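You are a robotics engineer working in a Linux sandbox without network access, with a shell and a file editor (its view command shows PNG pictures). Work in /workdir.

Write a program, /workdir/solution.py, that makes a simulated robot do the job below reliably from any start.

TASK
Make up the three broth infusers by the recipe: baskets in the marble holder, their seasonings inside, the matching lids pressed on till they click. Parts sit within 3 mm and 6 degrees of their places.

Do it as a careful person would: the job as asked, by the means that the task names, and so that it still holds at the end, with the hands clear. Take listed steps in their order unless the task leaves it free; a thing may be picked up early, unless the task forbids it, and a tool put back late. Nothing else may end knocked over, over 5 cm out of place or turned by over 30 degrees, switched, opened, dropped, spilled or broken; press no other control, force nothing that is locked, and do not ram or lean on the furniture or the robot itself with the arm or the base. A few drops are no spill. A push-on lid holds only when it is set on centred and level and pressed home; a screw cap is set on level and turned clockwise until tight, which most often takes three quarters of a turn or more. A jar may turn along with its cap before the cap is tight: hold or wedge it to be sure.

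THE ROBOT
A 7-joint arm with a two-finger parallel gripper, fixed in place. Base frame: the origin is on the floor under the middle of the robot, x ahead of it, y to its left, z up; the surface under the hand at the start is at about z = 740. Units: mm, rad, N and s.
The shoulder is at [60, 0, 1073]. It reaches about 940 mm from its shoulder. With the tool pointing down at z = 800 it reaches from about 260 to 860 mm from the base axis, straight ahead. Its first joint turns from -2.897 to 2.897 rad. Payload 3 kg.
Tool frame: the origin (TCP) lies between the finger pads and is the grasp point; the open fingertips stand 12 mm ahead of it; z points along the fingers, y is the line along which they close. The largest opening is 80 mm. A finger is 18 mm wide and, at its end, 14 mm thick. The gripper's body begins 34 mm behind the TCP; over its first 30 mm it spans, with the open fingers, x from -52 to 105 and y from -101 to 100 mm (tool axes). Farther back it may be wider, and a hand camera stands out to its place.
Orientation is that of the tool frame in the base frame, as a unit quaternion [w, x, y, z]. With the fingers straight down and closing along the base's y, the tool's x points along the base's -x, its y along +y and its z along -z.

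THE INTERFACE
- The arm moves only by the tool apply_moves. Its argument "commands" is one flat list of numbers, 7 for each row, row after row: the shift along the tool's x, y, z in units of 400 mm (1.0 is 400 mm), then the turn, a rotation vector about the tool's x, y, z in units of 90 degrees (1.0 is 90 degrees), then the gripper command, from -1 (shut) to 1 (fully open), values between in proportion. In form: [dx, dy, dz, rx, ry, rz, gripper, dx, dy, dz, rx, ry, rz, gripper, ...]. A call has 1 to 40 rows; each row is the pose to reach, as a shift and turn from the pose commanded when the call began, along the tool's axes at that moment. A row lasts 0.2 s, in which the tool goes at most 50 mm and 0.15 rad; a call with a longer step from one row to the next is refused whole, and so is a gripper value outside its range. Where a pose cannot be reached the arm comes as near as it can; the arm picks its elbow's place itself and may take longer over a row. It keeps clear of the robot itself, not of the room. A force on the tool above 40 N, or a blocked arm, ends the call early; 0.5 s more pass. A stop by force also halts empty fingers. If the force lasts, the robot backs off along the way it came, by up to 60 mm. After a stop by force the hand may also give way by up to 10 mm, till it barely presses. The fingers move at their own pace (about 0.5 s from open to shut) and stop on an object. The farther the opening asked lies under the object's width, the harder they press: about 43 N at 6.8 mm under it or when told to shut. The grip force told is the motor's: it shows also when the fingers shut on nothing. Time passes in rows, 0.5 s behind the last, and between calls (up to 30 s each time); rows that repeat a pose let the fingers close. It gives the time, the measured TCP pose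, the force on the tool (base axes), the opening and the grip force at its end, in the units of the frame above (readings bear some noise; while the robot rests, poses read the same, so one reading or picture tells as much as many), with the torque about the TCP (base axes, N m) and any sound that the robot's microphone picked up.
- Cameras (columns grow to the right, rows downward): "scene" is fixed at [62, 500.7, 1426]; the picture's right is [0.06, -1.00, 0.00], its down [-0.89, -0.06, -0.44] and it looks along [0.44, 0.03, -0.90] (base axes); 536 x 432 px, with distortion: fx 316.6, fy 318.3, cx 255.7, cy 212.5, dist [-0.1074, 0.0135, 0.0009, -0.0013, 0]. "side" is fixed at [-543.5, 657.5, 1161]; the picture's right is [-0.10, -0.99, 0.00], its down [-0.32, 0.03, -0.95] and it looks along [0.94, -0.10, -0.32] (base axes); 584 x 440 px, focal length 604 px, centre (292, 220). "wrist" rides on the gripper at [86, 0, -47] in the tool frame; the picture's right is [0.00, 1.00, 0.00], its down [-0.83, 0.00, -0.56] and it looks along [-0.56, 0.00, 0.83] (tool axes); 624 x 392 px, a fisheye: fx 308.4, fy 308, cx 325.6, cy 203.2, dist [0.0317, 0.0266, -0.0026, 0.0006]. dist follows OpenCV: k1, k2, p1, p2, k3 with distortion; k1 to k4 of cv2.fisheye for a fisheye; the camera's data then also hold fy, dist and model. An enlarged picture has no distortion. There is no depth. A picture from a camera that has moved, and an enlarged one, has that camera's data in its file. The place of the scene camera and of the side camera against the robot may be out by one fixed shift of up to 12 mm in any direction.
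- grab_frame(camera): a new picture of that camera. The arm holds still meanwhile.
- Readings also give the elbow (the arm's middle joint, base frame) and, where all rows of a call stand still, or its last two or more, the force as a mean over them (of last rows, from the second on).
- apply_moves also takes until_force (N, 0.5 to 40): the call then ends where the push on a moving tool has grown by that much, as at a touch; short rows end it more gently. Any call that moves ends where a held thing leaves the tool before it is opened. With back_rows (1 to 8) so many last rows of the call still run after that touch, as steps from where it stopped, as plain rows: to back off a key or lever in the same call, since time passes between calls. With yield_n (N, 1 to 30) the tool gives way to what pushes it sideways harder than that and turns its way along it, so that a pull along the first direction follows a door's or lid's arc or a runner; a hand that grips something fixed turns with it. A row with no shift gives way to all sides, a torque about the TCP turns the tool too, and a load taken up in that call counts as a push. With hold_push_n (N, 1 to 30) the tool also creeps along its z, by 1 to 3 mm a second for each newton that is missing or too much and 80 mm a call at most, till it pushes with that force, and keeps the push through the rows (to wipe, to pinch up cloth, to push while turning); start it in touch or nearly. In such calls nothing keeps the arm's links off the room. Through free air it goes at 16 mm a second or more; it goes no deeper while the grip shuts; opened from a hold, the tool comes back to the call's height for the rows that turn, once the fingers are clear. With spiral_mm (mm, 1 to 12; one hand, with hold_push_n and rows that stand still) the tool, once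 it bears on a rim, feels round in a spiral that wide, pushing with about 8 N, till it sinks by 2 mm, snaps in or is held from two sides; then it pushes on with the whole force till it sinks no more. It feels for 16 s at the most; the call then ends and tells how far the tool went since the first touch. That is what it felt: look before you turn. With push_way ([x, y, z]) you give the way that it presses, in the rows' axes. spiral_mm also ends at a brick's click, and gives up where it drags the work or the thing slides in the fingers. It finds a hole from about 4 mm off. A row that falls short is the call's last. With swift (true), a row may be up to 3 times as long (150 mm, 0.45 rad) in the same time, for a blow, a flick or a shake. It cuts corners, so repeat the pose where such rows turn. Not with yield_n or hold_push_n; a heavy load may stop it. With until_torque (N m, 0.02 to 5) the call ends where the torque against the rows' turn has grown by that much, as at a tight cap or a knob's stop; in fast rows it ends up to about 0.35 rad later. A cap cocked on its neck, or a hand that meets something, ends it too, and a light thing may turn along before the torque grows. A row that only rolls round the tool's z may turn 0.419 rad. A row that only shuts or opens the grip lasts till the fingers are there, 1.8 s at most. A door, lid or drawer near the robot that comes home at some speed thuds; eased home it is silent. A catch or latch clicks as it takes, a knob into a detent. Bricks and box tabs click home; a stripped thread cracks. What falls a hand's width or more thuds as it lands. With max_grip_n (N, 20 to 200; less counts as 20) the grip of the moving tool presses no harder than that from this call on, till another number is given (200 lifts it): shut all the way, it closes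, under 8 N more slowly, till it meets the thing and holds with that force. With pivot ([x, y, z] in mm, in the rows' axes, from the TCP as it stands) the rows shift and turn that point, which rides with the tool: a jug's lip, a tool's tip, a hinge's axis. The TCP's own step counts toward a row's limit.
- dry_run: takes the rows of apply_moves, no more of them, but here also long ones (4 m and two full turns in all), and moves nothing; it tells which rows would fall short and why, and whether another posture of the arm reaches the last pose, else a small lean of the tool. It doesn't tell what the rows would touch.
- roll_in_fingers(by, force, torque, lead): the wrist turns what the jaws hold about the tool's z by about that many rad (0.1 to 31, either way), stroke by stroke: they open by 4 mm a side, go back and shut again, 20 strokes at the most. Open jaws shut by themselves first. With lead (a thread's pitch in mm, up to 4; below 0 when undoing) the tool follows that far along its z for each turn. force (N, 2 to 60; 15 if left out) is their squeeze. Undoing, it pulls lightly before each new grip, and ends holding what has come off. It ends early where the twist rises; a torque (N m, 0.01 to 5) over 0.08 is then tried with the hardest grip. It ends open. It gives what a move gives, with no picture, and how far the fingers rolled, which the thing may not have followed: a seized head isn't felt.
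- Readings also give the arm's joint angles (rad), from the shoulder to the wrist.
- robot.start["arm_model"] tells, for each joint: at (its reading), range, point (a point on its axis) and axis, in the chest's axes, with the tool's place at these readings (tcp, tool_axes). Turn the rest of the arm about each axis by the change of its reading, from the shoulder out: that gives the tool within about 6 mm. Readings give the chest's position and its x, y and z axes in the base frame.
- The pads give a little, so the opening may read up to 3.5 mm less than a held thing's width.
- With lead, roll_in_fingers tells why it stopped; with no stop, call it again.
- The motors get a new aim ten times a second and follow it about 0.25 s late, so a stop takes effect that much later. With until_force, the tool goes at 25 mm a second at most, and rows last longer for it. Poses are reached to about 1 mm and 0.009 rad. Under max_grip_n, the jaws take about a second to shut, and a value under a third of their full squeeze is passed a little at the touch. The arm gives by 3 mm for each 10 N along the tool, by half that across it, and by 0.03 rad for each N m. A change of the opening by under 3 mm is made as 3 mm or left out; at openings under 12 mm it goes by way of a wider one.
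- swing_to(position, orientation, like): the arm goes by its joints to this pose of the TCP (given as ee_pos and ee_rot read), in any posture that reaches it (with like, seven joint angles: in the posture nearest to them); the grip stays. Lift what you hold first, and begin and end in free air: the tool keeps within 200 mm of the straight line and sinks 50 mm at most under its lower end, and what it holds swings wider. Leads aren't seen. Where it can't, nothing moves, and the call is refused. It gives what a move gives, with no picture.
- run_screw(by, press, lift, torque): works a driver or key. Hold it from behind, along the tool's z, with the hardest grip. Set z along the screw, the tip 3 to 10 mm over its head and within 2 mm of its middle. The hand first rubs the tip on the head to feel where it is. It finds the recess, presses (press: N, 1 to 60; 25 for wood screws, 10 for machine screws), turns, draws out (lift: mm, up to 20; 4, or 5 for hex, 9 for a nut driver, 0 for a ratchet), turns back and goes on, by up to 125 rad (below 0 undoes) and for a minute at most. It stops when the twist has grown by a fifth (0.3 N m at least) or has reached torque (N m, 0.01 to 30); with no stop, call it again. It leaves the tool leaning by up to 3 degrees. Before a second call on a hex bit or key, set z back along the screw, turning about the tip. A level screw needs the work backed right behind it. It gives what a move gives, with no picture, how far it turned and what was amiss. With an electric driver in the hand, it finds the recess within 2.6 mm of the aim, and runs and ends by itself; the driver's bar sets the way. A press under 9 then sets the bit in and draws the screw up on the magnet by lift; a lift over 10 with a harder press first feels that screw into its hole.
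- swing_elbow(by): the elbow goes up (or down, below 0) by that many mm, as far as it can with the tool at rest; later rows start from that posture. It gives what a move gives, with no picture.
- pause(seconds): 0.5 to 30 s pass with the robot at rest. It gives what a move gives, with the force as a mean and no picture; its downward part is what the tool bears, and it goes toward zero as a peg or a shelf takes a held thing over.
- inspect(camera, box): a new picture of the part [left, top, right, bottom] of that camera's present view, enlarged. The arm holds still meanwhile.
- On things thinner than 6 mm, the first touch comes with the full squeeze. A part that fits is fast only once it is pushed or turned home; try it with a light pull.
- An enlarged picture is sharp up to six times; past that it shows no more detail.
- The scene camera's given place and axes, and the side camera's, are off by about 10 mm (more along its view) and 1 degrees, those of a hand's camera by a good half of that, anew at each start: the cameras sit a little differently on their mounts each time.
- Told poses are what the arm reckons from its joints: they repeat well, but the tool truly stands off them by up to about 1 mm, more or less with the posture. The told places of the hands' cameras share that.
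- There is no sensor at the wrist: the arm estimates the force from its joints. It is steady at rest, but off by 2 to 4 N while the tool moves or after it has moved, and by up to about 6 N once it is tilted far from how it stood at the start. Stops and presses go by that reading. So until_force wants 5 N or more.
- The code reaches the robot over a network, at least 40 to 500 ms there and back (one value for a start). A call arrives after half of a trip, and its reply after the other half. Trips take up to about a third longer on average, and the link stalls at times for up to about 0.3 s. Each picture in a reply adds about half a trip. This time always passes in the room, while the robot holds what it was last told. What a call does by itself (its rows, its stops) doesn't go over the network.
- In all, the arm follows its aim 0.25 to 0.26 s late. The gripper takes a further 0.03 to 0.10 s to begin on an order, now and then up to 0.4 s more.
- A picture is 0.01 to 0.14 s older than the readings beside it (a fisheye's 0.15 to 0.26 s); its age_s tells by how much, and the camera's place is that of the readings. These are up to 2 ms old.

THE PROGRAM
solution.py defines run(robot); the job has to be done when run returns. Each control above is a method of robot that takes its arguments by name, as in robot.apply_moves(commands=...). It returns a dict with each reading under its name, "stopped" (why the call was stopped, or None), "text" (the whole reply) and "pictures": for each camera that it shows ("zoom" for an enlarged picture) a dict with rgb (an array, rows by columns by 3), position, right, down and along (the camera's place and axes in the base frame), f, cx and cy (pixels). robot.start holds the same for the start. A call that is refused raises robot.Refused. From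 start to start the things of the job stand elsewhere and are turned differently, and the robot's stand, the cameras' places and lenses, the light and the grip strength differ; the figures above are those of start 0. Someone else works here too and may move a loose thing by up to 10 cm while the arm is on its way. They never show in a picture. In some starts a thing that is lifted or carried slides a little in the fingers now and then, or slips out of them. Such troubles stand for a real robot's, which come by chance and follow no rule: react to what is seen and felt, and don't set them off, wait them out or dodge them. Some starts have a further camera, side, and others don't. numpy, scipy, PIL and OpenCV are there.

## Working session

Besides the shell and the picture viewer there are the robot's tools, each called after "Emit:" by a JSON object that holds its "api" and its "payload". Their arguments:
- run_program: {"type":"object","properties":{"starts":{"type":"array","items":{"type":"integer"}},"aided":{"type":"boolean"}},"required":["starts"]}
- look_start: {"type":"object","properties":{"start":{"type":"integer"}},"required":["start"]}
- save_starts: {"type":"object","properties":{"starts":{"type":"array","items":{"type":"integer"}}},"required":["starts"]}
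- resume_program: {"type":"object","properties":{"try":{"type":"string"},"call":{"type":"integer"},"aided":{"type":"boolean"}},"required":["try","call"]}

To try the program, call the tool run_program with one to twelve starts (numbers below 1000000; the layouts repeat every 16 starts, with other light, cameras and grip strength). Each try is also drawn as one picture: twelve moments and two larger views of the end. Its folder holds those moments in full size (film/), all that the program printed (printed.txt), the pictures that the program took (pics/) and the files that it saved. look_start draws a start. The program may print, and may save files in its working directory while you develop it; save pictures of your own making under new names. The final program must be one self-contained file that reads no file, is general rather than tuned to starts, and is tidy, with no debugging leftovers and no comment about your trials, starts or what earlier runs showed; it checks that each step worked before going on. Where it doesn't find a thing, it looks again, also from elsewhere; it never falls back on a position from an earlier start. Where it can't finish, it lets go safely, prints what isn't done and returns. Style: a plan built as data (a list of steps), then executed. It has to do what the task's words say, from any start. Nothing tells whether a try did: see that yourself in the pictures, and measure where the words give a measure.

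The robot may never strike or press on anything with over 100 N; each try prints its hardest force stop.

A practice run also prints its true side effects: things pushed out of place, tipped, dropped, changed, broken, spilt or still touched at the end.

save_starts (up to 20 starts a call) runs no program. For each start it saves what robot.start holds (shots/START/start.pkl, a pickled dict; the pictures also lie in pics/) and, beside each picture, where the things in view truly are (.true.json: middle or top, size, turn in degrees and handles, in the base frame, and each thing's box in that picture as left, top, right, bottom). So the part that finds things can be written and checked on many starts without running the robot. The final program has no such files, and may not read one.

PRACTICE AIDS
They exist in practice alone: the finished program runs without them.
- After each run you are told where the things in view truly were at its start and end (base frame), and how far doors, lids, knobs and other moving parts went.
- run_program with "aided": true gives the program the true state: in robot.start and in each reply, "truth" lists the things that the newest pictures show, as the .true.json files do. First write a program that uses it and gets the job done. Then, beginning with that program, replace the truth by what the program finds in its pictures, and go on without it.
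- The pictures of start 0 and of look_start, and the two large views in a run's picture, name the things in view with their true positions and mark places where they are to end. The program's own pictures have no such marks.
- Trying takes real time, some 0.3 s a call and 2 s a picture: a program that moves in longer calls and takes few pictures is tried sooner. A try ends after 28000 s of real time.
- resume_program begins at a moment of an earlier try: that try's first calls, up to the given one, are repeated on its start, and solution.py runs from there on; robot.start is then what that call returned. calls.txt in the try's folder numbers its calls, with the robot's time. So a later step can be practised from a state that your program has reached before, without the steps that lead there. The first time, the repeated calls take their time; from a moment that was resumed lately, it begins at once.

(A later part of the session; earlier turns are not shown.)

```bash
cd /workdir && cat src/00_head.py src/10_geometry.py src/20_arm.py
```

```text
"""Makes up three broth infusers: baskets into the marble holder, seasonings in, lids on.

Everything is found with the hand camera. Lengths are in mm, angles in rad, forces in N.
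"""
import itertools
import re
from contextlib import suppress
from dataclasses import dataclass, field, replace

import cv2
import numpy as np
from scipy.ndimage import gaussian_filter1d
from scipy.optimize import differential_evolution, least_squares
from scipy.spatial import cKDTree
from scipy.spatial.transform import Rotation


@dataclass(frozen=True)
class Step:
    action: str
    kind: str
    colour: str
    corner: tuple = (0, 0)

    def __str__(self):
        return f"{self.action} the {self.kind} of the {self.colour} infuser"


# The recipe card's steps. A corner is where the card draws a seasoning in its basket: (right, back).
COLOURS = ("green", "red", "yellow")
FILLINGS = {"yellow": ("spring onion", "lime", "ginger"),
            "red": ("chilli", "lemongrass", "garlic"),
            "green": ("shallot", "mushroom", "carrot")}
PLAN = [*(Step("seat", "basket", colour) for colour in COLOURS),
        *(Step("add", "cube", colour, (1, 1)) for colour in COLOURS),
        *(Step("add", kind, colour, corner) for colour, kinds in FILLINGS.items()
          for kind, corner in zip(kinds, ((1, -1), (-1, -1), (-1, 1)))),
        *(Step("press", "lid", colour) for colour in COLOURS)]
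ATTEMPTS = 5
HARDEST_PUSH = 32.0

# The arm and the hand. The hand's boxes are x, y and z ranges in the tool frame; a finger's y starts at its pad.
SHOULDER = np.array([60.0, 0.0, 1073.0])
UPPER_ARM, FOREARM, FOREARM_KINK = 326.6, 392.8, 0.212
WRIST_BACK, WRIST_ASIDE = 207.0, 88.0
STRETCH, ROLL, LEAST_BEND = (290.0, 717.5), (-2.0, 3.58), 0.3
HEADINGS = (-2.75, 3.6)
OPEN = 80.0
PAD_MIDDLE, PAD_HALF = 3.0, 9.0
FINGER_BOXES = (((-9, 9), (0, 14), (-6, 12)), ((-10.5, 10.5), (6, 26), (-34, -6)))
BODY_BOXES = (((-18.5, 18.5), (-102, 102), (-112, -34)), ((-52, -29), (-18, 18), (-87, -43)),
              ((74, 116), (-16, 16), (-85, -54)), ((84, 104), (-16, 16), (-54, -42)),
              ((-45, 45), (-90, 105), (-170, -112)), ((-60, 60), (-60, 60), (-260, -170)))
CAMERA_AT = np.array([85.8, 0.0, -47.6])
CAMERA_AXES = np.array([[0.0, -0.8277, -0.5612], [1.0, 0.0, 0.0], [0.0, -0.5612, 0.8277]])

# The kit. The holder's frame lies on its top, in the middle well.
TABLE = 740.0
BOARD_TOP, HOLDER_TOP, WELL_FLOOR = TABLE + 12, TABLE + 30, TABLE + 10
HOLDER_U, HOLDER_V = (-141.0, 141.0), (-73.0, 49.0)
WELL_U = {"yellow": -92.0, "red": 0.0, "green": 92.0}
LABEL_V, LABEL_HALF = -54.0, np.array([42.8, 17.25, 0.0])
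CARD_LEAN, CARD_WIDTH, CARD_LENGTH = np.radians(30), 420.0, 305.0
CLUTTER_HEIGHT = 125.0
# Coloured rims: radius, depth and facing (out or in) of each wall; height of the rim's top over the foot.
RIMS = {"basket": ((29.3, 11.5, 1), (26.5, 7.2, -1)), "lid": ((29.5, 3.0, 1),)}
RIM_HEIGHT = {"basket": 55.0, "lid": 10.0}
KNOB_WIDTH, KNOB_HEIGHT = 16.0, 20.0
STEEL_RADIUS, WALL_WIDTH = {"basket": 28.0, "lid": 26.0}, 6.0
# How far over the rim's top the pads hold a part.
GRIP_RISE = {"basket": -5.75, "lid": 14.0}
# Shape, size and shade (log of red/green, of blue/green and of lightness, all against the marble).
SEASONINGS = {
    "cube": ("block", (15, 15, 15), (0.33, -0.67, -0.9)),
    "ginger": ("log", (22, 18, 15), (0.16, -0.27, -0.4)),
    "lime": ("block", (18, 18, 17), (-0.28, -1.12, -1.06)),
    "spring onion": ("log", (22, 16, 15), (-0.5, -0.6, -1.0)),
    "garlic": ("egg", (24, 17, 15), (0.02, -0.08, 0.0)),
    "lemongrass": ("log", (22, 16, 15), (0.02, -0.38, -0.15)),
    "chilli": ("egg", (22, 18, 17), (1.35, -0.18, -1.15)),
    "carrot": ("drum", (20, 20, 15), (0.7, -1.08, -0.75)),
    "mushroom": ("egg", (21, 21, 16), (0.33, -0.23, -1.29)),
    "shallot": ("egg", (24, 16, 16), (0.61, 0.52, -0.75)),
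}
ROUND_ABOUT = {"block": ([0], [1], [2]), "log": ([0], [1, 2]), "drum": ([0, 1], [2]), "egg": ([0, 1, 2],)}
GROUNDS = {"board": (-0.03, 0.07, -1.25), "table": (-0.15, -0.08, -0.4), "shadow": (-0.14, -0.07, -1.0),
           "marble": (0.0, 0.0, -0.2), "print": (0.0, -0.03, -0.75)}
SOFT = ("mushroom",)
PALE = ("garlic", "marble", "print")

# Clearances that the planner tells apart, and the height over a grip from which the hand looks at it.
MARGINS, HOVER = (1.5, 6.0, 12.0, 20.0), 45.0
# The detour that is worth making to carry a thing one mm lower.
CLIMB_COST = 6.0
# The greatest tilt of the tool towards the camera's side at which the camera still looks down on what is gripped.
STEEPEST_LOOK = 0.35
# Views of the holder: target in its frame, turn from its back, tilt and distance.
HOLDER_VIEWS = (((0, -35, 0), -1.3, 0.0, 300), ((40, 30, 10), 0.0, 0.1, 350), ((-90, 30, 10), 0.0, 0.1, 350),
                ((0, -70, 0), 0.0, -0.3, 230), ((0, -35, 0), 1.3, 0.0, 300), ((20, -35, 0), 2.2, -0.3, 280),
                ((0, -10, 0), 3.0, -0.45, 280))
# Places to look down on, and places to stand a part on, in the holder's frame.
LOOKOUTS = ((270, -130), (270, 60), (-290, -70), (0, -170), (200, -320), (430, -60), (-250, -290), (-460, -120))
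SPARE_SPOTS = tuple(itertools.product((60, 0, 120, -60, 180), (-170, -230)))


# ---------------------------------------------------------------- geometry

def unit(angle):
    return np.array([np.cos(angle), np.sin(angle)])


def wrap(angle):
    return (angle + np.pi) % (2 * np.pi) - np.pi


def azimuth(point):
    return np.arctan2(point[1] - SHOULDER[1], point[0] - SHOULDER[0])


def apart(first, second):
    """The level distance between two places."""
    return np.linalg.norm((first - second)[..., :2], axis=-1)


def rotation(vector):
    return cv2.Rodrigues(np.asarray(vector, float))[0]


def up(height):
    return np.array([0.0, 0.0, height])


def arc(middle, half, count):
    angles = middle + half * np.linspace(-1, 1, count)
    return np.stack([np.cos(angles), np.sin(angles), 0 * angles], 1)


def circle(count):
    return arc(np.pi, np.pi, count + 1)[:-1]


def box_points(ranges, spacing):
    """Points on the faces of a box."""
    sides = [np.linspace(low, high, int(np.ceil((high - low) / spacing)) + 1) for low, high in ranges]
    points = np.stack(np.meshgrid(*sides), -1).reshape(-1, 3)
    return points[(points[:, :, None] == np.array(ranges)).any((1, 2))]


@dataclass
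class Frame:
    """An upright frame: u runs to the right, v to the back, as seen from the robot."""
    origin: np.ndarray
    angle: float = 0.0

    def world(self, local):
        return np.asarray(local, float) @ rotation(up(self.angle)).T + self.origin

    def local(self, world):
        return (np.asarray(world, float) - self.origin) @ rotation(up(self.angle))

    def grid(self, half, cell):
        """The middles of square cells on the frame's level plane."""
        u, v = np.meshgrid(np.arange(-half[0], half[0] + 0.01, cell), np.arange(-half[1], half[1] + 0.01, cell))
        return self.world(np.stack([u, v, 0 * u], -1))


@dataclass
class Slab:
    """A rectangle on the level plane of a frame."""
    frame: Frame
    u: tuple
    v: tuple

    def covers(self, points, margin=0.0):
        u, v, _ = np.moveaxis(self.frame.local(points), -1, 0)
        return (self.u[0] - margin < u) & (u < self.u[1] + margin) & (self.v[0] - margin < v) & (v < self.v[1] + margin)


@dataclass
class Pose:
    """A tool pose. yaw is the heading from the camera to the fingers and is not wrapped;
    lean is the level direction in which the fingers point, with the angle as its length."""
    at: np.ndarray
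    yaw: float
    lean: np.ndarray = field(default_factory=lambda: np.zeros(2))

    @classmethod
    def of(cls, at, axes, near_yaw):
        level = axes[:2, 2]
        lean = level / max(np.linalg.norm(level), 1e-9) * np.arccos(np.clip(-axes[2, 2], -1, 1))
        upright = rotation([lean[1], -lean[0], 0]).T @ axes
        yaw = np.arctan2(-upright[1, 0], -upright[0, 0])
        return cls(np.array(at, float), near_yaw + wrap(yaw - near_yaw), lean)

    @classmethod
    def putting(cls, point, place, yaw, lean):
        """The pose that has a point of the tool frame at the place."""
        return cls(place - cls(np.zeros(3), yaw, lean).world(point), yaw, lean)

    @property
    def axes(self):
        return rotation([self.lean[1], -self.lean[0], 0]) @ rotation(up(self.yaw)) @ np.diag([-1.0, 1.0, -1.0])

    @property
    def tilt(self):
        """The lean away from the camera's side."""
        return self.lean @ unit(self.yaw)

    @property
    def skew(self):
        """The lean along the line on which the fingers close."""
        return self.lean @ unit(self.yaw + np.pi / 2)

    def world(self, local):
        return local @ self.axes.T + self.at

    def local(self, world):
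        return (world - self.at) @ self.axes

    def shifted(self, by):
        return Pose(self.at + by, self.yaw, self.lean)

    def raised_to(self, z):
        return self.shifted(up(z - self.at[2]))

    def towards(self, other, share):
        return Pose(self.at + share * (other.at - self.at), self.yaw + share * (other.yaw - self.yaw),
                    self.lean + share * (other.lean - self.lean))

    def turn_to(self, other):
        return abs(other.yaw - self.yaw) + np.linalg.norm(other.lean - self.lean)

    def line_to(self, other, step, turn=0.14):
        count = int(np.ceil(max(np.linalg.norm(other.at - self.at) / step, self.turn_to(other) / turn, 1)))
        return [self.towards(other, (k + 1) / count) for k in range(count)]

    def posture(self):
        """With the elbow up: the wrist's distance from the shoulder, its bend and the last joint's roll."""
        axes = self.axes
        finger = axes[:, 2]
        forearm = hub = self.at - WRIST_BACK * finger - SHOULDER
        for _ in range(4):
            aside = forearm - (forearm @ finger) * finger
            wrist = hub - WRIST_ASIDE * aside / np.copysign(np.linalg.norm(aside), aside[:2] @ hub[:2])
            stretch = np.linalg.norm(wrist)
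            cosine = min(1.0, (stretch ** 2 + FOREARM ** 2 - UPPER_ARM ** 2) / (2 * stretch * FOREARM))
            rise = np.arcsin(wrist[2] / stretch) - np.arccos(cosine) - FOREARM_KINK
            forearm = np.r_[np.cos(rise) * unit(np.arctan2(wrist[1], wrist[0])), np.sin(rise)]
        x, y, z = forearm @ axes
        upright_roll = self.yaw - azimuth(self.at)
        return stretch, np.arccos(z), upright_roll + wrap(np.arctan2(-y, -x) - upright_roll)

    def reachable(self):
        stretch, bend, roll = self.posture()
        return (STRETCH[0] < stretch < STRETCH[1] and bend > LEAST_BEND and ROLL[0] < roll < ROLL[1]
                and abs(roll - self.yaw + azimuth(self.at)) < 0.9)


def yaws(place, period, through=0.0):
    """The headings that the wrist may take at a place and that differ from the given one by whole periods."""
    low, high = (np.array(HEADINGS) + azimuth(place) - through) / period
    return through + period * np.arange(np.ceil(low), high)


# ---------------------------------------------------------------- the arm

class Trouble(Exception):
    """A step did not go as planned."""


class NoRoom(Trouble):
    """No pose or way was found; nothing has moved."""


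class Arm:
    """Moves the tool through absolute poses and keeps the last readings."""

    def __init__(self, robot):
        self.robot = robot
        self.reply = robot.start
        self.jaws, self.clicks = OPEN, 0
        self.aim = Pose(np.zeros(3), azimuth(robot.start["ee_pos"]))
        self.aim = self.pose

    @property
    def pose(self):
        w, x, y, z = self.reply["ee_rot"]
        return Pose.of(self.reply["ee_pos"], Rotation.from_quat([x, y, z, w]).as_matrix(), self.aim.yaw)

    @property
    def opening(self):
        return self.reply["opening"]

    def send(self, rows, pressing=False, **options):
        """One call. Returns whether it ran to its end. A pressing arm gives way, so its pose doesn't tell its aim."""
        axes, commands = self.aim.axes, []
        for row in rows:
            turn = Rotation.from_matrix(axes.T @ row.axes).as_rotvec()
            commands += [*((row.at - self.aim.at) @ axes / 400), *(turn / (np.pi / 2)), self.jaws / 40 - 1]
        self.reply = self.robot.apply_moves(commands=[float(value) for value in commands], **options)
        self.clicks += bool(re.search("heard.*(snap|click)", self.reply["text"]))
        arrived = not self.reply["stopped"] and "out of reach" not in self.reply["text"]
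        self.aim = rows[-1] if pressing and arrived else self.pose
        return arrived

    def move(self, *goals, jaws=None, step=45.0, settle=0, **options):
        """Goes through the goals in straight lines. Returns whether it arrived."""
        self.jaws = self.jaws if jaws is None else float(np.clip(jaws, 0, OPEN))
        rows = [row for start, goal in zip((self.aim, *goals), goals) for row in start.line_to(goal, step)]
        rows += rows[-1:] * settle
        while rows:
            count = next((k for k, row in enumerate(rows[:40]) if self.aim.turn_to(row) > 2.5), 40)
            if not self.send(rows[:count], **options):
                return False
            rows = rows[count:]
        return True

    def pinch(self, width):
        """Closes on soft food, a millimetre farther at each try, till it is just held. Returns whether it is.

        The jaws step by whole millimetres, by three at least, and bite if they end well over the opening asked.
        So they open between the tries, and are asked for a little more than the opening that they will reach."""
        stop = width - 0.3
        while stop > width - 6:
            stop, forces = self.opening - round(self.opening - stop), []
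            for _ in range(2):
                self.go(self.aim, jaws=stop + 0.35)
                forces.append(self.reply["grasp_force"])
            if np.mean(forces) > 0.33:
                return True
            self.go(self.aim, jaws=stop + 4)
            stop -= 1
        return False

    def sink_to(self, goal, slack):
        """Lowers a held part to a touch; if that is over the goal by more than the slack, feels round for the way in."""
        self.move(goal.shifted(up(-3)), step=3.0, until_force=8.0)
        if self.pose.at[2] > goal.at[2] + slack:
            self.move(self.aim, settle=1, hold_push_n=10.0, spiral_mm=4.0, push_way=(up(-1) @ self.aim.axes).tolist())

    def press_home(self, goal):
        """Sets a held part on and pushes harder by steps till it clicks, then eases off. Returns whether it clicked."""
        free, clicks = self.reply["wrist_force"][2], self.clicks
        self.sink_to(goal, 2.5)
        for _ in range(12):
            if self.clicks > clicks or self.reply["wrist_force"][2] - free > HARDEST_PUSH:
                break
            self.move(self.aim.shifted(up(-3)), step=1.5, pressing=True)
        self.move(self.aim.raised_to(self.pose.at[2]), step=4.0)
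        return self.clicks > clicks

    def raise_elbow(self):
        """The elbow drifts sideways over many moves, which costs reach."""
        if abs(self.reply["joint angles"][2]) > 0.5:
            self.reply = self.robot.swing_elbow(by=200.0)

    def go(self, *goals, slack=0.0, **options):
        """A move that has to arrive, or be stopped no farther from its end than the slack."""
        if not self.move(*goals, **options) and np.linalg.norm(self.pose.at - goals[-1].at) > slack:
            raise Trouble(self.reply["stopped"] or "the arm fell short")


def finger_points(opening, spacing=5.0):
    """Points on each box of each finger, in the tool frame."""
    return [(box_points(box, spacing) + [0, opening / 2, 0]) * [1, side, 1] for box in FINGER_BOXES for side in (1, -1)]


BODY_POINTS = np.vstack([box_points(box, 14.0 if box[2][1] > -150 else 30.0) for box in BODY_BOXES])
```

```bash
cd /workdir && cat src/50_parts.py src/55_room.py src/70_space.py
```

```text
# ---------------------------------------------------------------- baskets and lids

def wall_outline(view, colour, top, axes, outward, radius, depth, side):
    """The silhouette of a round wall in the given directions from its axis."""
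    edge = top + radius * outward
    facing = side * ((view.at - edge) * outward).sum(1) > 0
    return Outline(edge - depth * np.outer(facing, axes[:, 2]), side * outward, np.cross(axes[:, 2], outward), colour)


def rim_outlines(view, kind, colour, top, axes):
    """The silhouette of a basket's band or a lid's disc, given the middle of its top and its axes."""
    return [wall_outline(view, colour, top, axes, circle(60) @ axes.T, *wall) for wall in RIMS[kind]]


def search_reaches(view, place, play):
    pixel = np.linalg.norm(place - view.at) / view.lens[0, 0]
    return [max(3.0, reach / pixel) for reach in (play, play / 2, play / 4, 1.0)]


def fit_rim(view, kind, colour, top, play):
    """The middle of an upright rim's top, from a guess that is off by up to play, and the share of it that is seen."""
    return fit(view, lambda top: rim_outlines(view, kind, colour, top, np.eye(3)),
               top, np.array([2 * play, 2 * play, 6.0]), search_reaches(view, top, play))


def fit_held(view, kind, colour, top, pose):
    """Like fit_rim for a part that may have slid and swung between the pads. Also gives its swing, a rotation vector."""
    across, hinge, along = pose.axes.T
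    pivot = top + up(KNOB_HEIGHT - 2 if kind == "lid" else -RIMS["basket"][0][1] / 2)

    def placed(values):
        axes = rotation(values[3] * hinge)
        return pivot + values[:3] @ [across, hinge, along] + axes @ (top - pivot), axes

    def model(values):
        place, axes = placed(values)
        if kind == "basket":
            return rim_outlines(view, kind, colour, place, axes)
        near = wall_outline(view, colour, place, axes, arc(pose.yaw + np.pi, 1.8, 40) @ axes.T, *RIMS[kind][0])
        far = [wall_outline(view, colour, place + rise * axes[:, 2], axes, arc(pose.yaw, 6 / radius, 12) @ axes.T, radius, 0, 1)
               for radius, rise in ((RIMS[kind][0][0], 0.0), (KNOB_WIDTH / 2, KNOB_HEIGHT))]
        return [near, max(far, key=lambda outline: view.project(outline.points)[:, 1].mean())]

    values, share = fit(view, model, np.zeros(4), np.array([4.0, 1.0, 4.0, 0.3]), search_reaches(view, top, 10.0))
    return placed(values)[0], values[3] * hinge, share


def spot_rims(view, kind, colour, middle, reach):
    """Likely places of a rim of that kind and colour, at the height of the middle, the best first."""
    places, colours = view.plan(middle - up(RIMS[kind][0][1] / 2), reach + 42, 1.5)
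    coloured = np.clip(np.nan_to_num(tint(colours, colour)), 0, 0.8).astype(np.float32)
    radius = np.hypot(*np.mgrid[-42:42.1:1.5, -42:42.1:1.5])
    zones = {"basket": ((25, 30, 1), (0, 16, -1), (36, 42, -0.5)), "lid": ((0, 16, 0.5), (16, 28, 0.5), (33, 40, -1))}
    kernel = sum(weight * zone / zone.sum() for low, high, weight in zones[kind]
                 for zone in [(low <= radius) & (radius <= high)])
    score = cv2.filter2D(coloured, -1, kernel, borderType=cv2.BORDER_CONSTANT)
    peaks = (score == cv2.dilate(score, np.ones((21, 21)))) & (score > {"basket": 0.15, "lid": 0.45}[kind])
    return [np.r_[place[:2], middle[2]] for place in places[peaks][np.argsort(-score[peaks])[:4]]]


def spot_colour(view, colour, middle, reach):
    """The middles of the patches and rings of that colour, at the height of the middle, the largest first."""
    places, colours = view.plan(middle, reach, 1.0)
    coloured = tint(cv2.GaussianBlur(colours, (0, 0), 1.0), colour) > 0.35
    patches = [places[group & coloured] for group in blobs(cv2.dilate(coloured.astype(np.uint8), disc(8)), 1000, 8000)]
    return [(patch.min(0) + patch.max(0)) / 2 for patch in sorted(patches, key=len, reverse=True) if len(patch) > 80]


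def painted(view, kind, top, axes, middle, reach):
    """The cells of 1 mm round the middle in which a basket or lid with that top and those axes shows its colour."""
    def solid(radius, *rises):
        points = top + np.vstack([radius * ring + rise * axes[:, 2] for rise in rises])
        hull = cv2.convexHull(np.int32(8 * ((view.level(points, middle[2]) - middle)[:, :2] + reach)))
        return cv2.fillConvexPoly(np.zeros((2 * reach + 1,) * 2, np.uint8), hull, 1, shift=3) > 0

    ring, (radius, depth, _) = circle(24) @ axes.T, RIMS[kind][0]
    shown = solid(radius, -depth, 0)
    if kind == "lid":
        shown |= solid(KNOB_WIDTH / 2, 0, KNOB_HEIGHT)
    if (view.at - top) @ axes[:, 2] < -depth:
        return shown & ~solid(STEEL_RADIUS[kind], -RIM_HEIGHT[kind], -depth)
    for radius, depth, _ in RIMS[kind][1:]:
        shown &= ~(solid(radius, 0) & solid(radius, -depth))
    return shown


def fit_fallen(views, kind, colour, middle):
    """The middle of the top and the lean of a basket or lid that may lie any way, and the share of it that is seen."""
    def placed(values):
        return middle + values[:3], values[3:] * min(1.0, most / np.linalg.norm(values[3:]))

    def covered(values):
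        top, lean = placed(values)
        axes = rotation([-lean[1], lean[0], 0])
        return np.concatenate([stain[painted(view, kind, top, axes, middle, 80)] for view, stain in zip(views, stains)])

    stains = [np.nan_to_num(np.clip(5 * tint(view.plan(middle, 80, 1.0)[1], colour) - 2, -0.25, 1)) for view in views]
    most = {"basket": 1.7, "lid": np.pi}[kind]
    bounds = [(-30, 30), (-30, 30), (TABLE - middle[2], TABLE + 95 - middle[2]), (-most, most), (-most, most)]
    best = min((differential_evolution(lambda values: -covered(values).sum(), bounds, popsize=8, tol=0.005, maxiter=80,
                                       polish=False, seed=seed) for seed in range(8)), key=lambda result: result.fun)
    cells = covered(best.x)
    return *placed(best.x), (cells > 0).sum() / max(np.count_nonzero(cells), 500)


# ---------------------------------------------------------------- card, board and clutter

def stereo(first, second):
    """The places of the marks that two pictures have in common."""
    sift = cv2.SIFT_create(contrastThreshold=0.015)
    (marks, looks), (others, other_looks) = (
        sift.detectAndCompute(cv2.cvtColor(view.picture["rgb"], cv2.COLOR_RGB2GRAY), None) for view in (first, second))
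    pairs = [best for best, next_best in cv2.BFMatcher().knnMatch(looks, other_looks, k=2)
             if best.distance < 0.8 * next_best.distance]
    rays = first.rays([marks[pair.queryIdx].pt for pair in pairs])
    other_rays = second.rays([others[pair.trainIdx].pt for pair in pairs])
    across, base = np.cross(rays, other_rays), second.at - first.at
    size = np.linalg.norm(across, axis=1) + 1e-9
    depth = (np.cross(base, other_rays) * across).sum(1) / size ** 2
    return (first.at + depth[:, None] * rays)[(np.abs(across @ base) / size < 1.5) & (depth > 0)]


def on_card(u, rise):
    """Card frame places from the distance to the right and up the slope."""
    return np.stack([u, rise * np.sin(CARD_LEAN), rise * np.cos(CARD_LEAN)], -1)


def find_card(views, holder):
    """The ground under the recipe card, in the frame of its lower right corner; or None."""
    marks = holder.local(np.vstack([stereo(*pair) for pair in itertools.combinations(views, 2)]))
    u, v, z = (marks + up(HOLDER_TOP - TABLE)).T
    raised = (z > 40) & (z < 270) & (v > 40) & (v < 400) & (np.abs(u) < 450)
    if raised.sum() < 15:
        return None
    u, foot = u[raised], (v - z * np.tan(CARD_LEAN))[raised]
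    line = least_squares(lambda ab: ab[0] + ab[1] * u - foot, [np.median(foot), 0.0], loss="cauchy", f_scale=3.0)
    if (np.abs(line.fun) < 4).sum() < 15:
        return None
    frame = Frame(holder.world([0, line.x[0], TABLE - HOLDER_TOP]), holder.angle + np.arctan(line.x[1]))
    along = np.arange(-600.0, 500.0)
    places = frame.world(on_card(*np.meshgrid(along, np.arange(20.0, 160.0, 2))))
    light = np.concatenate([view.colours(places).min(-1) for view in views])
    paper = np.nanquantile(np.vstack([light, 0 * along]), 0.7, axis=0)
    window = np.r_[-np.ones(20), np.ones(20), np.zeros(int(CARD_WIDTH) - 40), np.ones(20), -np.ones(20)]
    right = along[np.correlate(paper, window).argmax() + len(window) - 20]
    return Slab(Frame(frame.world([right, 0, 0]), frame.angle), (-CARD_WIDTH, 0), (0, CARD_LENGTH * np.sin(CARD_LEAN)))


def find_board(view, white):
    """The top of the dark board, if all of it is in the picture; or None."""
    places, colours = view.plan(np.array([*view.at[:2], BOARD_TOP]), 400, 2.0)
    dark = (classify(cv2.GaussianBlur(colours, (0, 0), 0.8), white) == "board").astype(np.uint8)
    dark = cv2.morphologyEx(dark, cv2.MORPH_OPEN, disc(1))
    solid = cv2.morphologyEx(cv2.morphologyEx(dark, cv2.MORPH_CLOSE, disc(8)), cv2.MORPH_OPEN, disc(20))
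    for blob in blobs(solid, 38000 / 4, 65000 / 4):
        middle, (width, length), degrees = cv2.minAreaRect(places[blob][:, :2].astype(np.float32))
        if blob.sum() * 4 > 0.8 * width * length:
            frame = Frame(np.array([*middle, BOARD_TOP]), np.radians(degrees))
            return Slab(frame, (-width / 2, width / 2), (-length / 2, length / 2))
    return None


def find_clutter(views, white, middle, reach):
    """Places where something hides the table in one picture while none shows it bare.
    What is known has to be hidden in the pictures."""
    places = np.vstack([Frame(np.array([*middle[:2], TABLE + height])).grid((reach, reach), 3.0)
                        for height in np.linspace(0, CLUTTER_HEIGHT, 12)])
    covered, bare = [], []
    for view in views:
        colours = cv2.GaussianBlur(view.colours(places), (0, 0), 0.5)
        bare.append(np.isin(classify(colours, white), ("table", "shadow")))
        covered.append(~np.isnan(colours[..., 0]) & (apart(view.level(places, TABLE), middle) < reach))
    taken = np.any(covered, 0) & ~np.any(bare, 0)
    return places[cv2.morphologyEx(taken.astype(np.uint8), cv2.MORPH_OPEN, disc(2)) > 0]


# ---------------------------------------------------------------- what stands where, and ways past it

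@dataclass(eq=False)
class Thing:
    """A loose thing: at is the middle of a seasoning, or of the top of a basket's or lid's rim."""
    kind: str
    colour: str
    at: np.ndarray
    heading: float = 0.0
    misfit: float = 0.0

    @property
    def name(self):
        return self.kind, self.colour

    @property
    def width(self):
        """What the fingers span."""
        return {"basket": 2 * RIMS["basket"][0][0], "lid": KNOB_WIDTH}.get(self.kind) or SEASONINGS[self.kind][1][1]

    @property
    def height(self):
        """How far at lies over the foot."""
        return RIM_HEIGHT.get(self.kind) or SEASONINGS[self.kind][1][2] / 2

    @property
    def period(self):
        """The least turn after which it looks the same; a small one for round things."""
        shape, (length, width, _), _ = SEASONINGS.get(self.kind, ("drum", (0, 0, 0), None))
        return np.pi if length > width else np.pi / 2 if shape == "block" else np.pi / 12

    @property
    def tiers(self):
        """Upright cylinders that cover it: radius, and top over at."""
        if self.kind in SEASONINGS:
            return [(np.hypot(*SEASONINGS[self.kind][1][:2]) / 2 - 1, self.height + 2)]
        return [(RIMS[self.kind][0][0], 0.0)] + [(KNOB_WIDTH / 2, KNOB_HEIGHT)] * (self.kind == "lid")

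    @property
    def foot(self):
        return self.at + circle(16) * self.tiers[0][0] - up(self.height)

    def overlaps(self, other):
        return apart(self.at, other.at) < max(self.tiers[0][0], other.tiers[0][0], 12.0)


@dataclass
class Held:
    """A thing in the fingers, which span that width of it: with the tool at grip, it is upright at its place."""
    thing: Thing
    grip: Pose
    width: float

    @property
    def jaws(self):
        """The opening with which the fingers go round it."""
        return self.width + 17

    @property
    def load(self):
        """Its foot in the tool frame."""
        return self.grip.local(self.thing.foot)

    def pose_for(self, place, yaw):
        lean = rotation(up(yaw - self.grip.yaw))[:2, :2] @ self.grip.lean
        return Pose.putting(self.grip.local(self.thing.at), place, yaw, lean)

    def askew(self, yaw, heading):
        """How far from the heading the thing lies when the tool has that yaw."""
        turns = 2 * np.pi / self.thing.period
        return abs(wrap((self.thing.heading + yaw - self.grip.yaw - heading) * turns)) / turns


class Room:
    """The kit on the table."""

    def __init__(self, holder):
        self.holder = Slab(holder, HOLDER_U, HOLDER_V)
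        self.card = self.board = None
        self.clutter = cKDTree(np.zeros((0, 3)))
        self.loose, self.baskets, self.lids = [], {}, {}

    def well(self, colour):
        """Where the top of that basket's rim belongs."""
        return self.holder.frame.world([WELL_U[colour], 0, WELL_FLOOR + RIM_HEIGHT["basket"] - HOLDER_TOP])

    def known(self, kind, colour):
        return [thing for thing in self.loose if thing.name == (kind, colour)]

    def on_table(self, places):
        return [self.holder.frame.world([u, v, TABLE - HOLDER_TOP]) for u, v in places]

    def hide_kit(self, views, *more):
        """Blanks out the card, the loose things and what more sets of points span."""
        sheet = on_card(*np.meshgrid(np.linspace(-CARD_WIDTH - 5, 5, 20), np.linspace(-5, CARD_LENGTH, 20)))
        loose = [np.vstack([thing.foot, thing.foot + up(thing.height + 10)]) for thing in self.loose]
        for view, points in itertools.product(views, (self.card.frame.world(sheet.reshape(-1, 3)), *loose, *more)):
            view.hide(points)

    def label(self, colour):
        """Points on that colour's label."""
        return self.holder.frame.world(box_points(np.c_[-LABEL_HALF, LABEL_HALF], 10) + [WELL_U[colour], LABEL_V, 0])

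    def band(self, colour):
        """Points on each of several pieces of the band of that colour's basket, once it is seated."""
        return [np.vstack([self.baskets[colour].at + radius * arc(angle, 0.3, 3) - up(rise)
                           for radius, depth, _ in RIMS["basket"] for rise in (0, depth)])
                for angle in np.arange(0, 2 * np.pi, 0.5) if colour in self.baskets]

    def lid_place(self, colour):
        return self.baskets[colour].at + up(RIMS["lid"][0][1])

    def rest(self, view, point, height):
        """Where a thing seen at the point stands, given the point's height over its foot.
        None if what is seen there is the card or clutter."""
        seen = view.level(point, np.arange(TABLE, TABLE + 260, 3)[:, None])
        under = self.card.frame.local(seen)
        if (self.card.covers(seen) & (under[:, 2] * np.tan(CARD_LEAN) < under[:, 1]) & (seen[:, 2] > point[2] - 8)).any():
            return None
        for slab in (self.holder, self.board):
            place = slab and view.level(point, slab.frame.origin[2] + height)
            if slab and slab.covers(place):
                return place
        return None if self.clutter.query(seen)[0].min() < 3 else view.level(point, TABLE + height)

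    def may_be_food(self, view, place):
        """Whether what is seen at the place is near the board or the holder, and neither a label nor a seated basket."""
        if not self.board or not (self.board.covers(place, 100) or self.holder.covers(place, 250)):
            return False
        aside = self.holder.frame.local(view.level(place, HOLDER_TOP)) - [0, LABEL_V, 0]
        for colour, u in WELL_U.items():
            if (np.abs(aside - [u, 0, 0]) < LABEL_HALF + 1).all() and tint(view.colours(place[None, None]), colour) > 0.2:
                return False
        return all(apart(view.level(place, np.linspace(place[2], basket.at[2], 8)[:, None]), basket.at).min() > 31
                   for basket in self.baskets.values())

    def chart(self, without=None):
        frame, half, cell = self.holder.frame, np.array([700.0, 460.0]), 2.0
        cells = frame.grid(half, cell)
        heights = np.full(cells.shape[:2], TABLE, np.float32)
        for slab in filter(None, (self.board, self.holder)):
            heights[slab.covers(cells)] = slab.frame.origin[2]
        if self.card:
            under = self.card.covers(cells, 3.0)
            heights[under] = TABLE + np.maximum(self.card.frame.local(cells[under])[:, 1], 3) / np.tan(CARD_LEAN)
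        chart = Chart(frame, half, cell, heights, self.clutter)
        for thing in (*self.loose, *self.baskets.values(), *self.lids.values()):
            for radius, top in thing.tiers if thing is not without else ():
                row, column = chart.cells(thing.at)
                window = np.s_[max(row - 20, 0):row + 21, max(column - 20, 0):column + 21]
                np.maximum(heights[window], thing.at[2] + top, out=heights[window],
                           where=apart(cells[window], thing.at) <= radius)
        chart.layers = [cv2.dilate(heights, disc(margin / cell)) + margin for margin in MARGINS]
        return chart


@dataclass
class Chart:
    """The heights of the kit on the table, copies of them swollen by each of the margins, and the clutter's points."""
    frame: Frame
    half: np.ndarray
    cell: float
    heights: np.ndarray
    clutter: cKDTree
    layers: list = None

    def cells(self, points):
        u, v = np.moveaxis(np.round((self.frame.local(points)[..., :2] + self.half) / self.cell).astype(int), -1, 0)
        return np.clip(v, 0, self.heights.shape[0] - 1), np.clip(u, 0, self.heights.shape[1] - 1)

    def clearance(self, poses, points):
        """The largest of the margins that the tool frame points keep in all the poses."""
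        places = np.vstack([pose.world(points) for pose in poses])
        cells, gap = self.cells(places), self.clutter.query(places, distance_upper_bound=MARGINS[-1])[0].min()
        return max([0.0] + [margin for margin, layer in zip(MARGINS, self.layers)
                            if margin <= gap and (places[:, 2] >= layer[cells]).all()])

    def cramp(self, pose, opening):
        """A cost for how tight a pose and the way down to it are for the arm and the hand; infinite if it can't be taken."""
        poses = [pose.shifted(up(rise)) for rise in np.linspace(0, HOVER, 5)]
        body = poses[0].reachable() and poses[-1].reachable() and self.clearance(poses, BODY_POINTS)
        if not body or not self.clearance(poses, np.vstack(finger_points(opening))):
            return np.inf
        wound_up = pose.yaw - azimuth(pose.at) < ROLL[0] + 0.15
        grazing = self.clutter.query(pose.world(BODY_POINTS), distance_upper_bound=10.0)[0].min() < np.inf
        return 12 / body + max(0.0, pose.posture()[0] - 690) / 25 + 3 * wound_up + 10 * grazing

    def roomiest(self, choices, opening, what):
        return cheapest(choices, lambda pose: self.cramp(pose, opening), f"no room to {what}")

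    def route(self, start, goal, opening, load, shunned):
        """The corners of a short, low way. load are points of a held thing; it isn't carried over the shunned places."""
        def effort(way):
            climb = max(pose.at[2] for pose in way) - high if len(load) else 0.0
            return sum(np.linalg.norm(b.at - a.at) for a, b in zip([start, *way], way)) + CLIMB_COST * max(climb, 0.0)

        def risk(way):
            poses = [pose for a, b in zip([start, *way], way) for pose in a.line_to(b, 10.0, 0.08)]
            if not at_start:
                poses = [pose for pose in poses if np.linalg.norm(pose.at - start.at) > 25] or poses
            kept = self.clearance(poses[::5], hand) and self.clearance(poses, hand)
            if not kept or not all(pose.reachable() for pose in poses[4:]):
                return np.inf
            over = any(apart(pose.at, place) < 50 for pose in poses for place in shunned)
            return 500 * (max(0.0, margin / kept - 1) + over)

        hand = np.vstack([BODY_POINTS, *finger_points(opening, 10.0), load])
        at_start = self.clearance([start], hand)
        margin = min(MARGINS[2], at_start or MARGINS[1], self.clearance([goal], hand))
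        low, high = sorted((start.at[2], goal.at[2]))
        rings = [np.vstack([end.at + reach * circle(10) for reach in (75, 150)]) for end in (start, goal)]
        detours = [[corner] for corner in np.vstack([*rings, (start.at + goal.at) / 2 + 180 * circle(10)])]
        detours += itertools.product(*rings) if len(load) else ()
        upright = [Pose(np.r_[SHOULDER[:2] + 560 * unit(azimuth(end.at)), TABLE + 180], end.yaw) for end in (start, goal)]
        ways = [[goal]]
        for z in (low, *(high + np.array([0, 20, 40, 60, 80, 120, 160]))):
            first, last = start.raised_to(z), goal.raised_to(max(z, goal.at[2]))
            ways += [[first, last, goal], [first, *upright, goal], [first, *upright, last, goal]]
            for corners in detours:
                run = np.cumsum(apart(np.array([start.at, *corners]), np.array([*corners, goal.at])))
                turns = [replace(first.towards(last, part / run[-1]), at=np.array([*corner[:2], z]))
                         for corner, part in zip(corners, run)]
                ways.append([first, *turns, last, goal])
                if z < goal.at[2]:
                    ways.append([first, *turns, turns[-1].raised_to(goal.at[2]), goal])
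        return cheapest([(way, effort(way)) for way in ways], risk, "no clear way")


def cheapest(choices, surcharge, failure):
    """Of (choice, cost) pairs, the choice for which the cost and its surcharge together are least."""
    best, least = None, np.inf
    for choice, cost in sorted(choices, key=lambda pair: pair[1]):
        total = cost + surcharge(choice) if cost < least else np.inf
        if total < least:
            best, least = choice, total
    if best is None:
        raise NoRoom(failure)
    return best


def grips(thing):
    """The ways to hold a thing, each with a cost for how far it is from square and upright.
    Where the hand has no other room, it may pinch a basket's wall or lean sideways over a lid."""
    twists = 0.15 * np.arange(-3, 4) if thing.period > 2 else 0.15 * np.arange(-5, 6) if thing.period > 1 else (0, 0.13)
    lists = {"basket": (0.0,), "lid": 0.15 * np.arange(-2, 3)}.get(thing.kind, (0.0, -0.15, 0.15))
    shifts = (0.0, -STEEL_RADIUS["basket"], STEEL_RADIUS["basket"]) if thing.kind == "basket" else (0.0,)
    floor = thing.at[2] - (0.0 if thing.kind == "lid" else thing.height)
    for tilt, twist, aside, shift in itertools.product(0.1 * np.arange(-9, 9), twists, lists, shifts):
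        lowest = floor + 2.2 + PAD_HALF * (np.cos(tilt) + abs(np.sin(tilt))) + abs(aside) * (thing.width / 2 + 14)
        cost = (2.5 * abs(tilt) + 3 * (tilt > STEEPEST_LOOK) + 3 * abs(twist) * (thing.period > 1)
                + (150 if thing.kind == "lid" else 15) * abs(aside) + abs(shift) / 2)
        for yaw in yaws(thing.at, thing.period, thing.heading + twist):
            across = unit(yaw + np.pi / 2)
            middle = np.array([*(thing.at[:2] + shift * across), max(lowest, thing.at[2] + GRIP_RISE["basket"])])
            grip = Pose.putting(up(PAD_MIDDLE), middle, yaw, tilt * unit(yaw) + aside * across)
            yield Held(thing, grip, WALL_WIDTH if shift else thing.width), cost


def fallen_grips(kind, colour, top, lean):
    """The ways to hold a basket or lid that lies askew, each with the pose to take it from and a cost.
    The pads close square to its lean; a lid with its knob down is taken across its disc."""
    slant = np.linalg.norm(lean)
    upturned = kind == "lid" and slant > 1.7
    rise = -RIMS["lid"][0][1] if upturned else GRIP_RISE[kind]
    middle = top + rise * rotation([-lean[1], lean[0], 0])[:, 2]
    thing = Thing(kind, colour, middle - up(rise))
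    for yaw, tilt in itertools.product(yaws(top, np.pi, np.arctan2(lean[1], lean[0])), 0.1 * np.arange(-10, 9)):
        pose, grip = (Pose.putting(up(PAD_MIDDLE), middle, yaw, tilt * unit(yaw) + turn) for turn in (0.0, lean))
        held = Held(thing, grip, 2 * RIMS[kind][0][0] if upturned else thing.width)
        yield (held, pose), 5 * abs(grip.tilt) + 2.5 * abs(tilt)


def standings(held, spot):
    """The poses from which to let go of a part on the table, each with a cost for how far it still leans and drops."""
    for yaw, short in itertools.product(yaws(spot, np.pi / 6), 0.2 * np.arange(7 if held.thing.kind == "lid" else 2)):
        pose = Pose(spot, yaw, (held.grip.tilt - np.copysign(short, held.grip.tilt)) * unit(yaw))
        foot, hand = (pose.world(points)[:, 2].min() - TABLE for points in (held.load, BODY_POINTS))
        drop = max(0.0, foot - hand + MARGINS[1] + 1)
        if drop < 80:
            yield pose.shifted(up(drop - foot)), 10 * short + drop / 2
```

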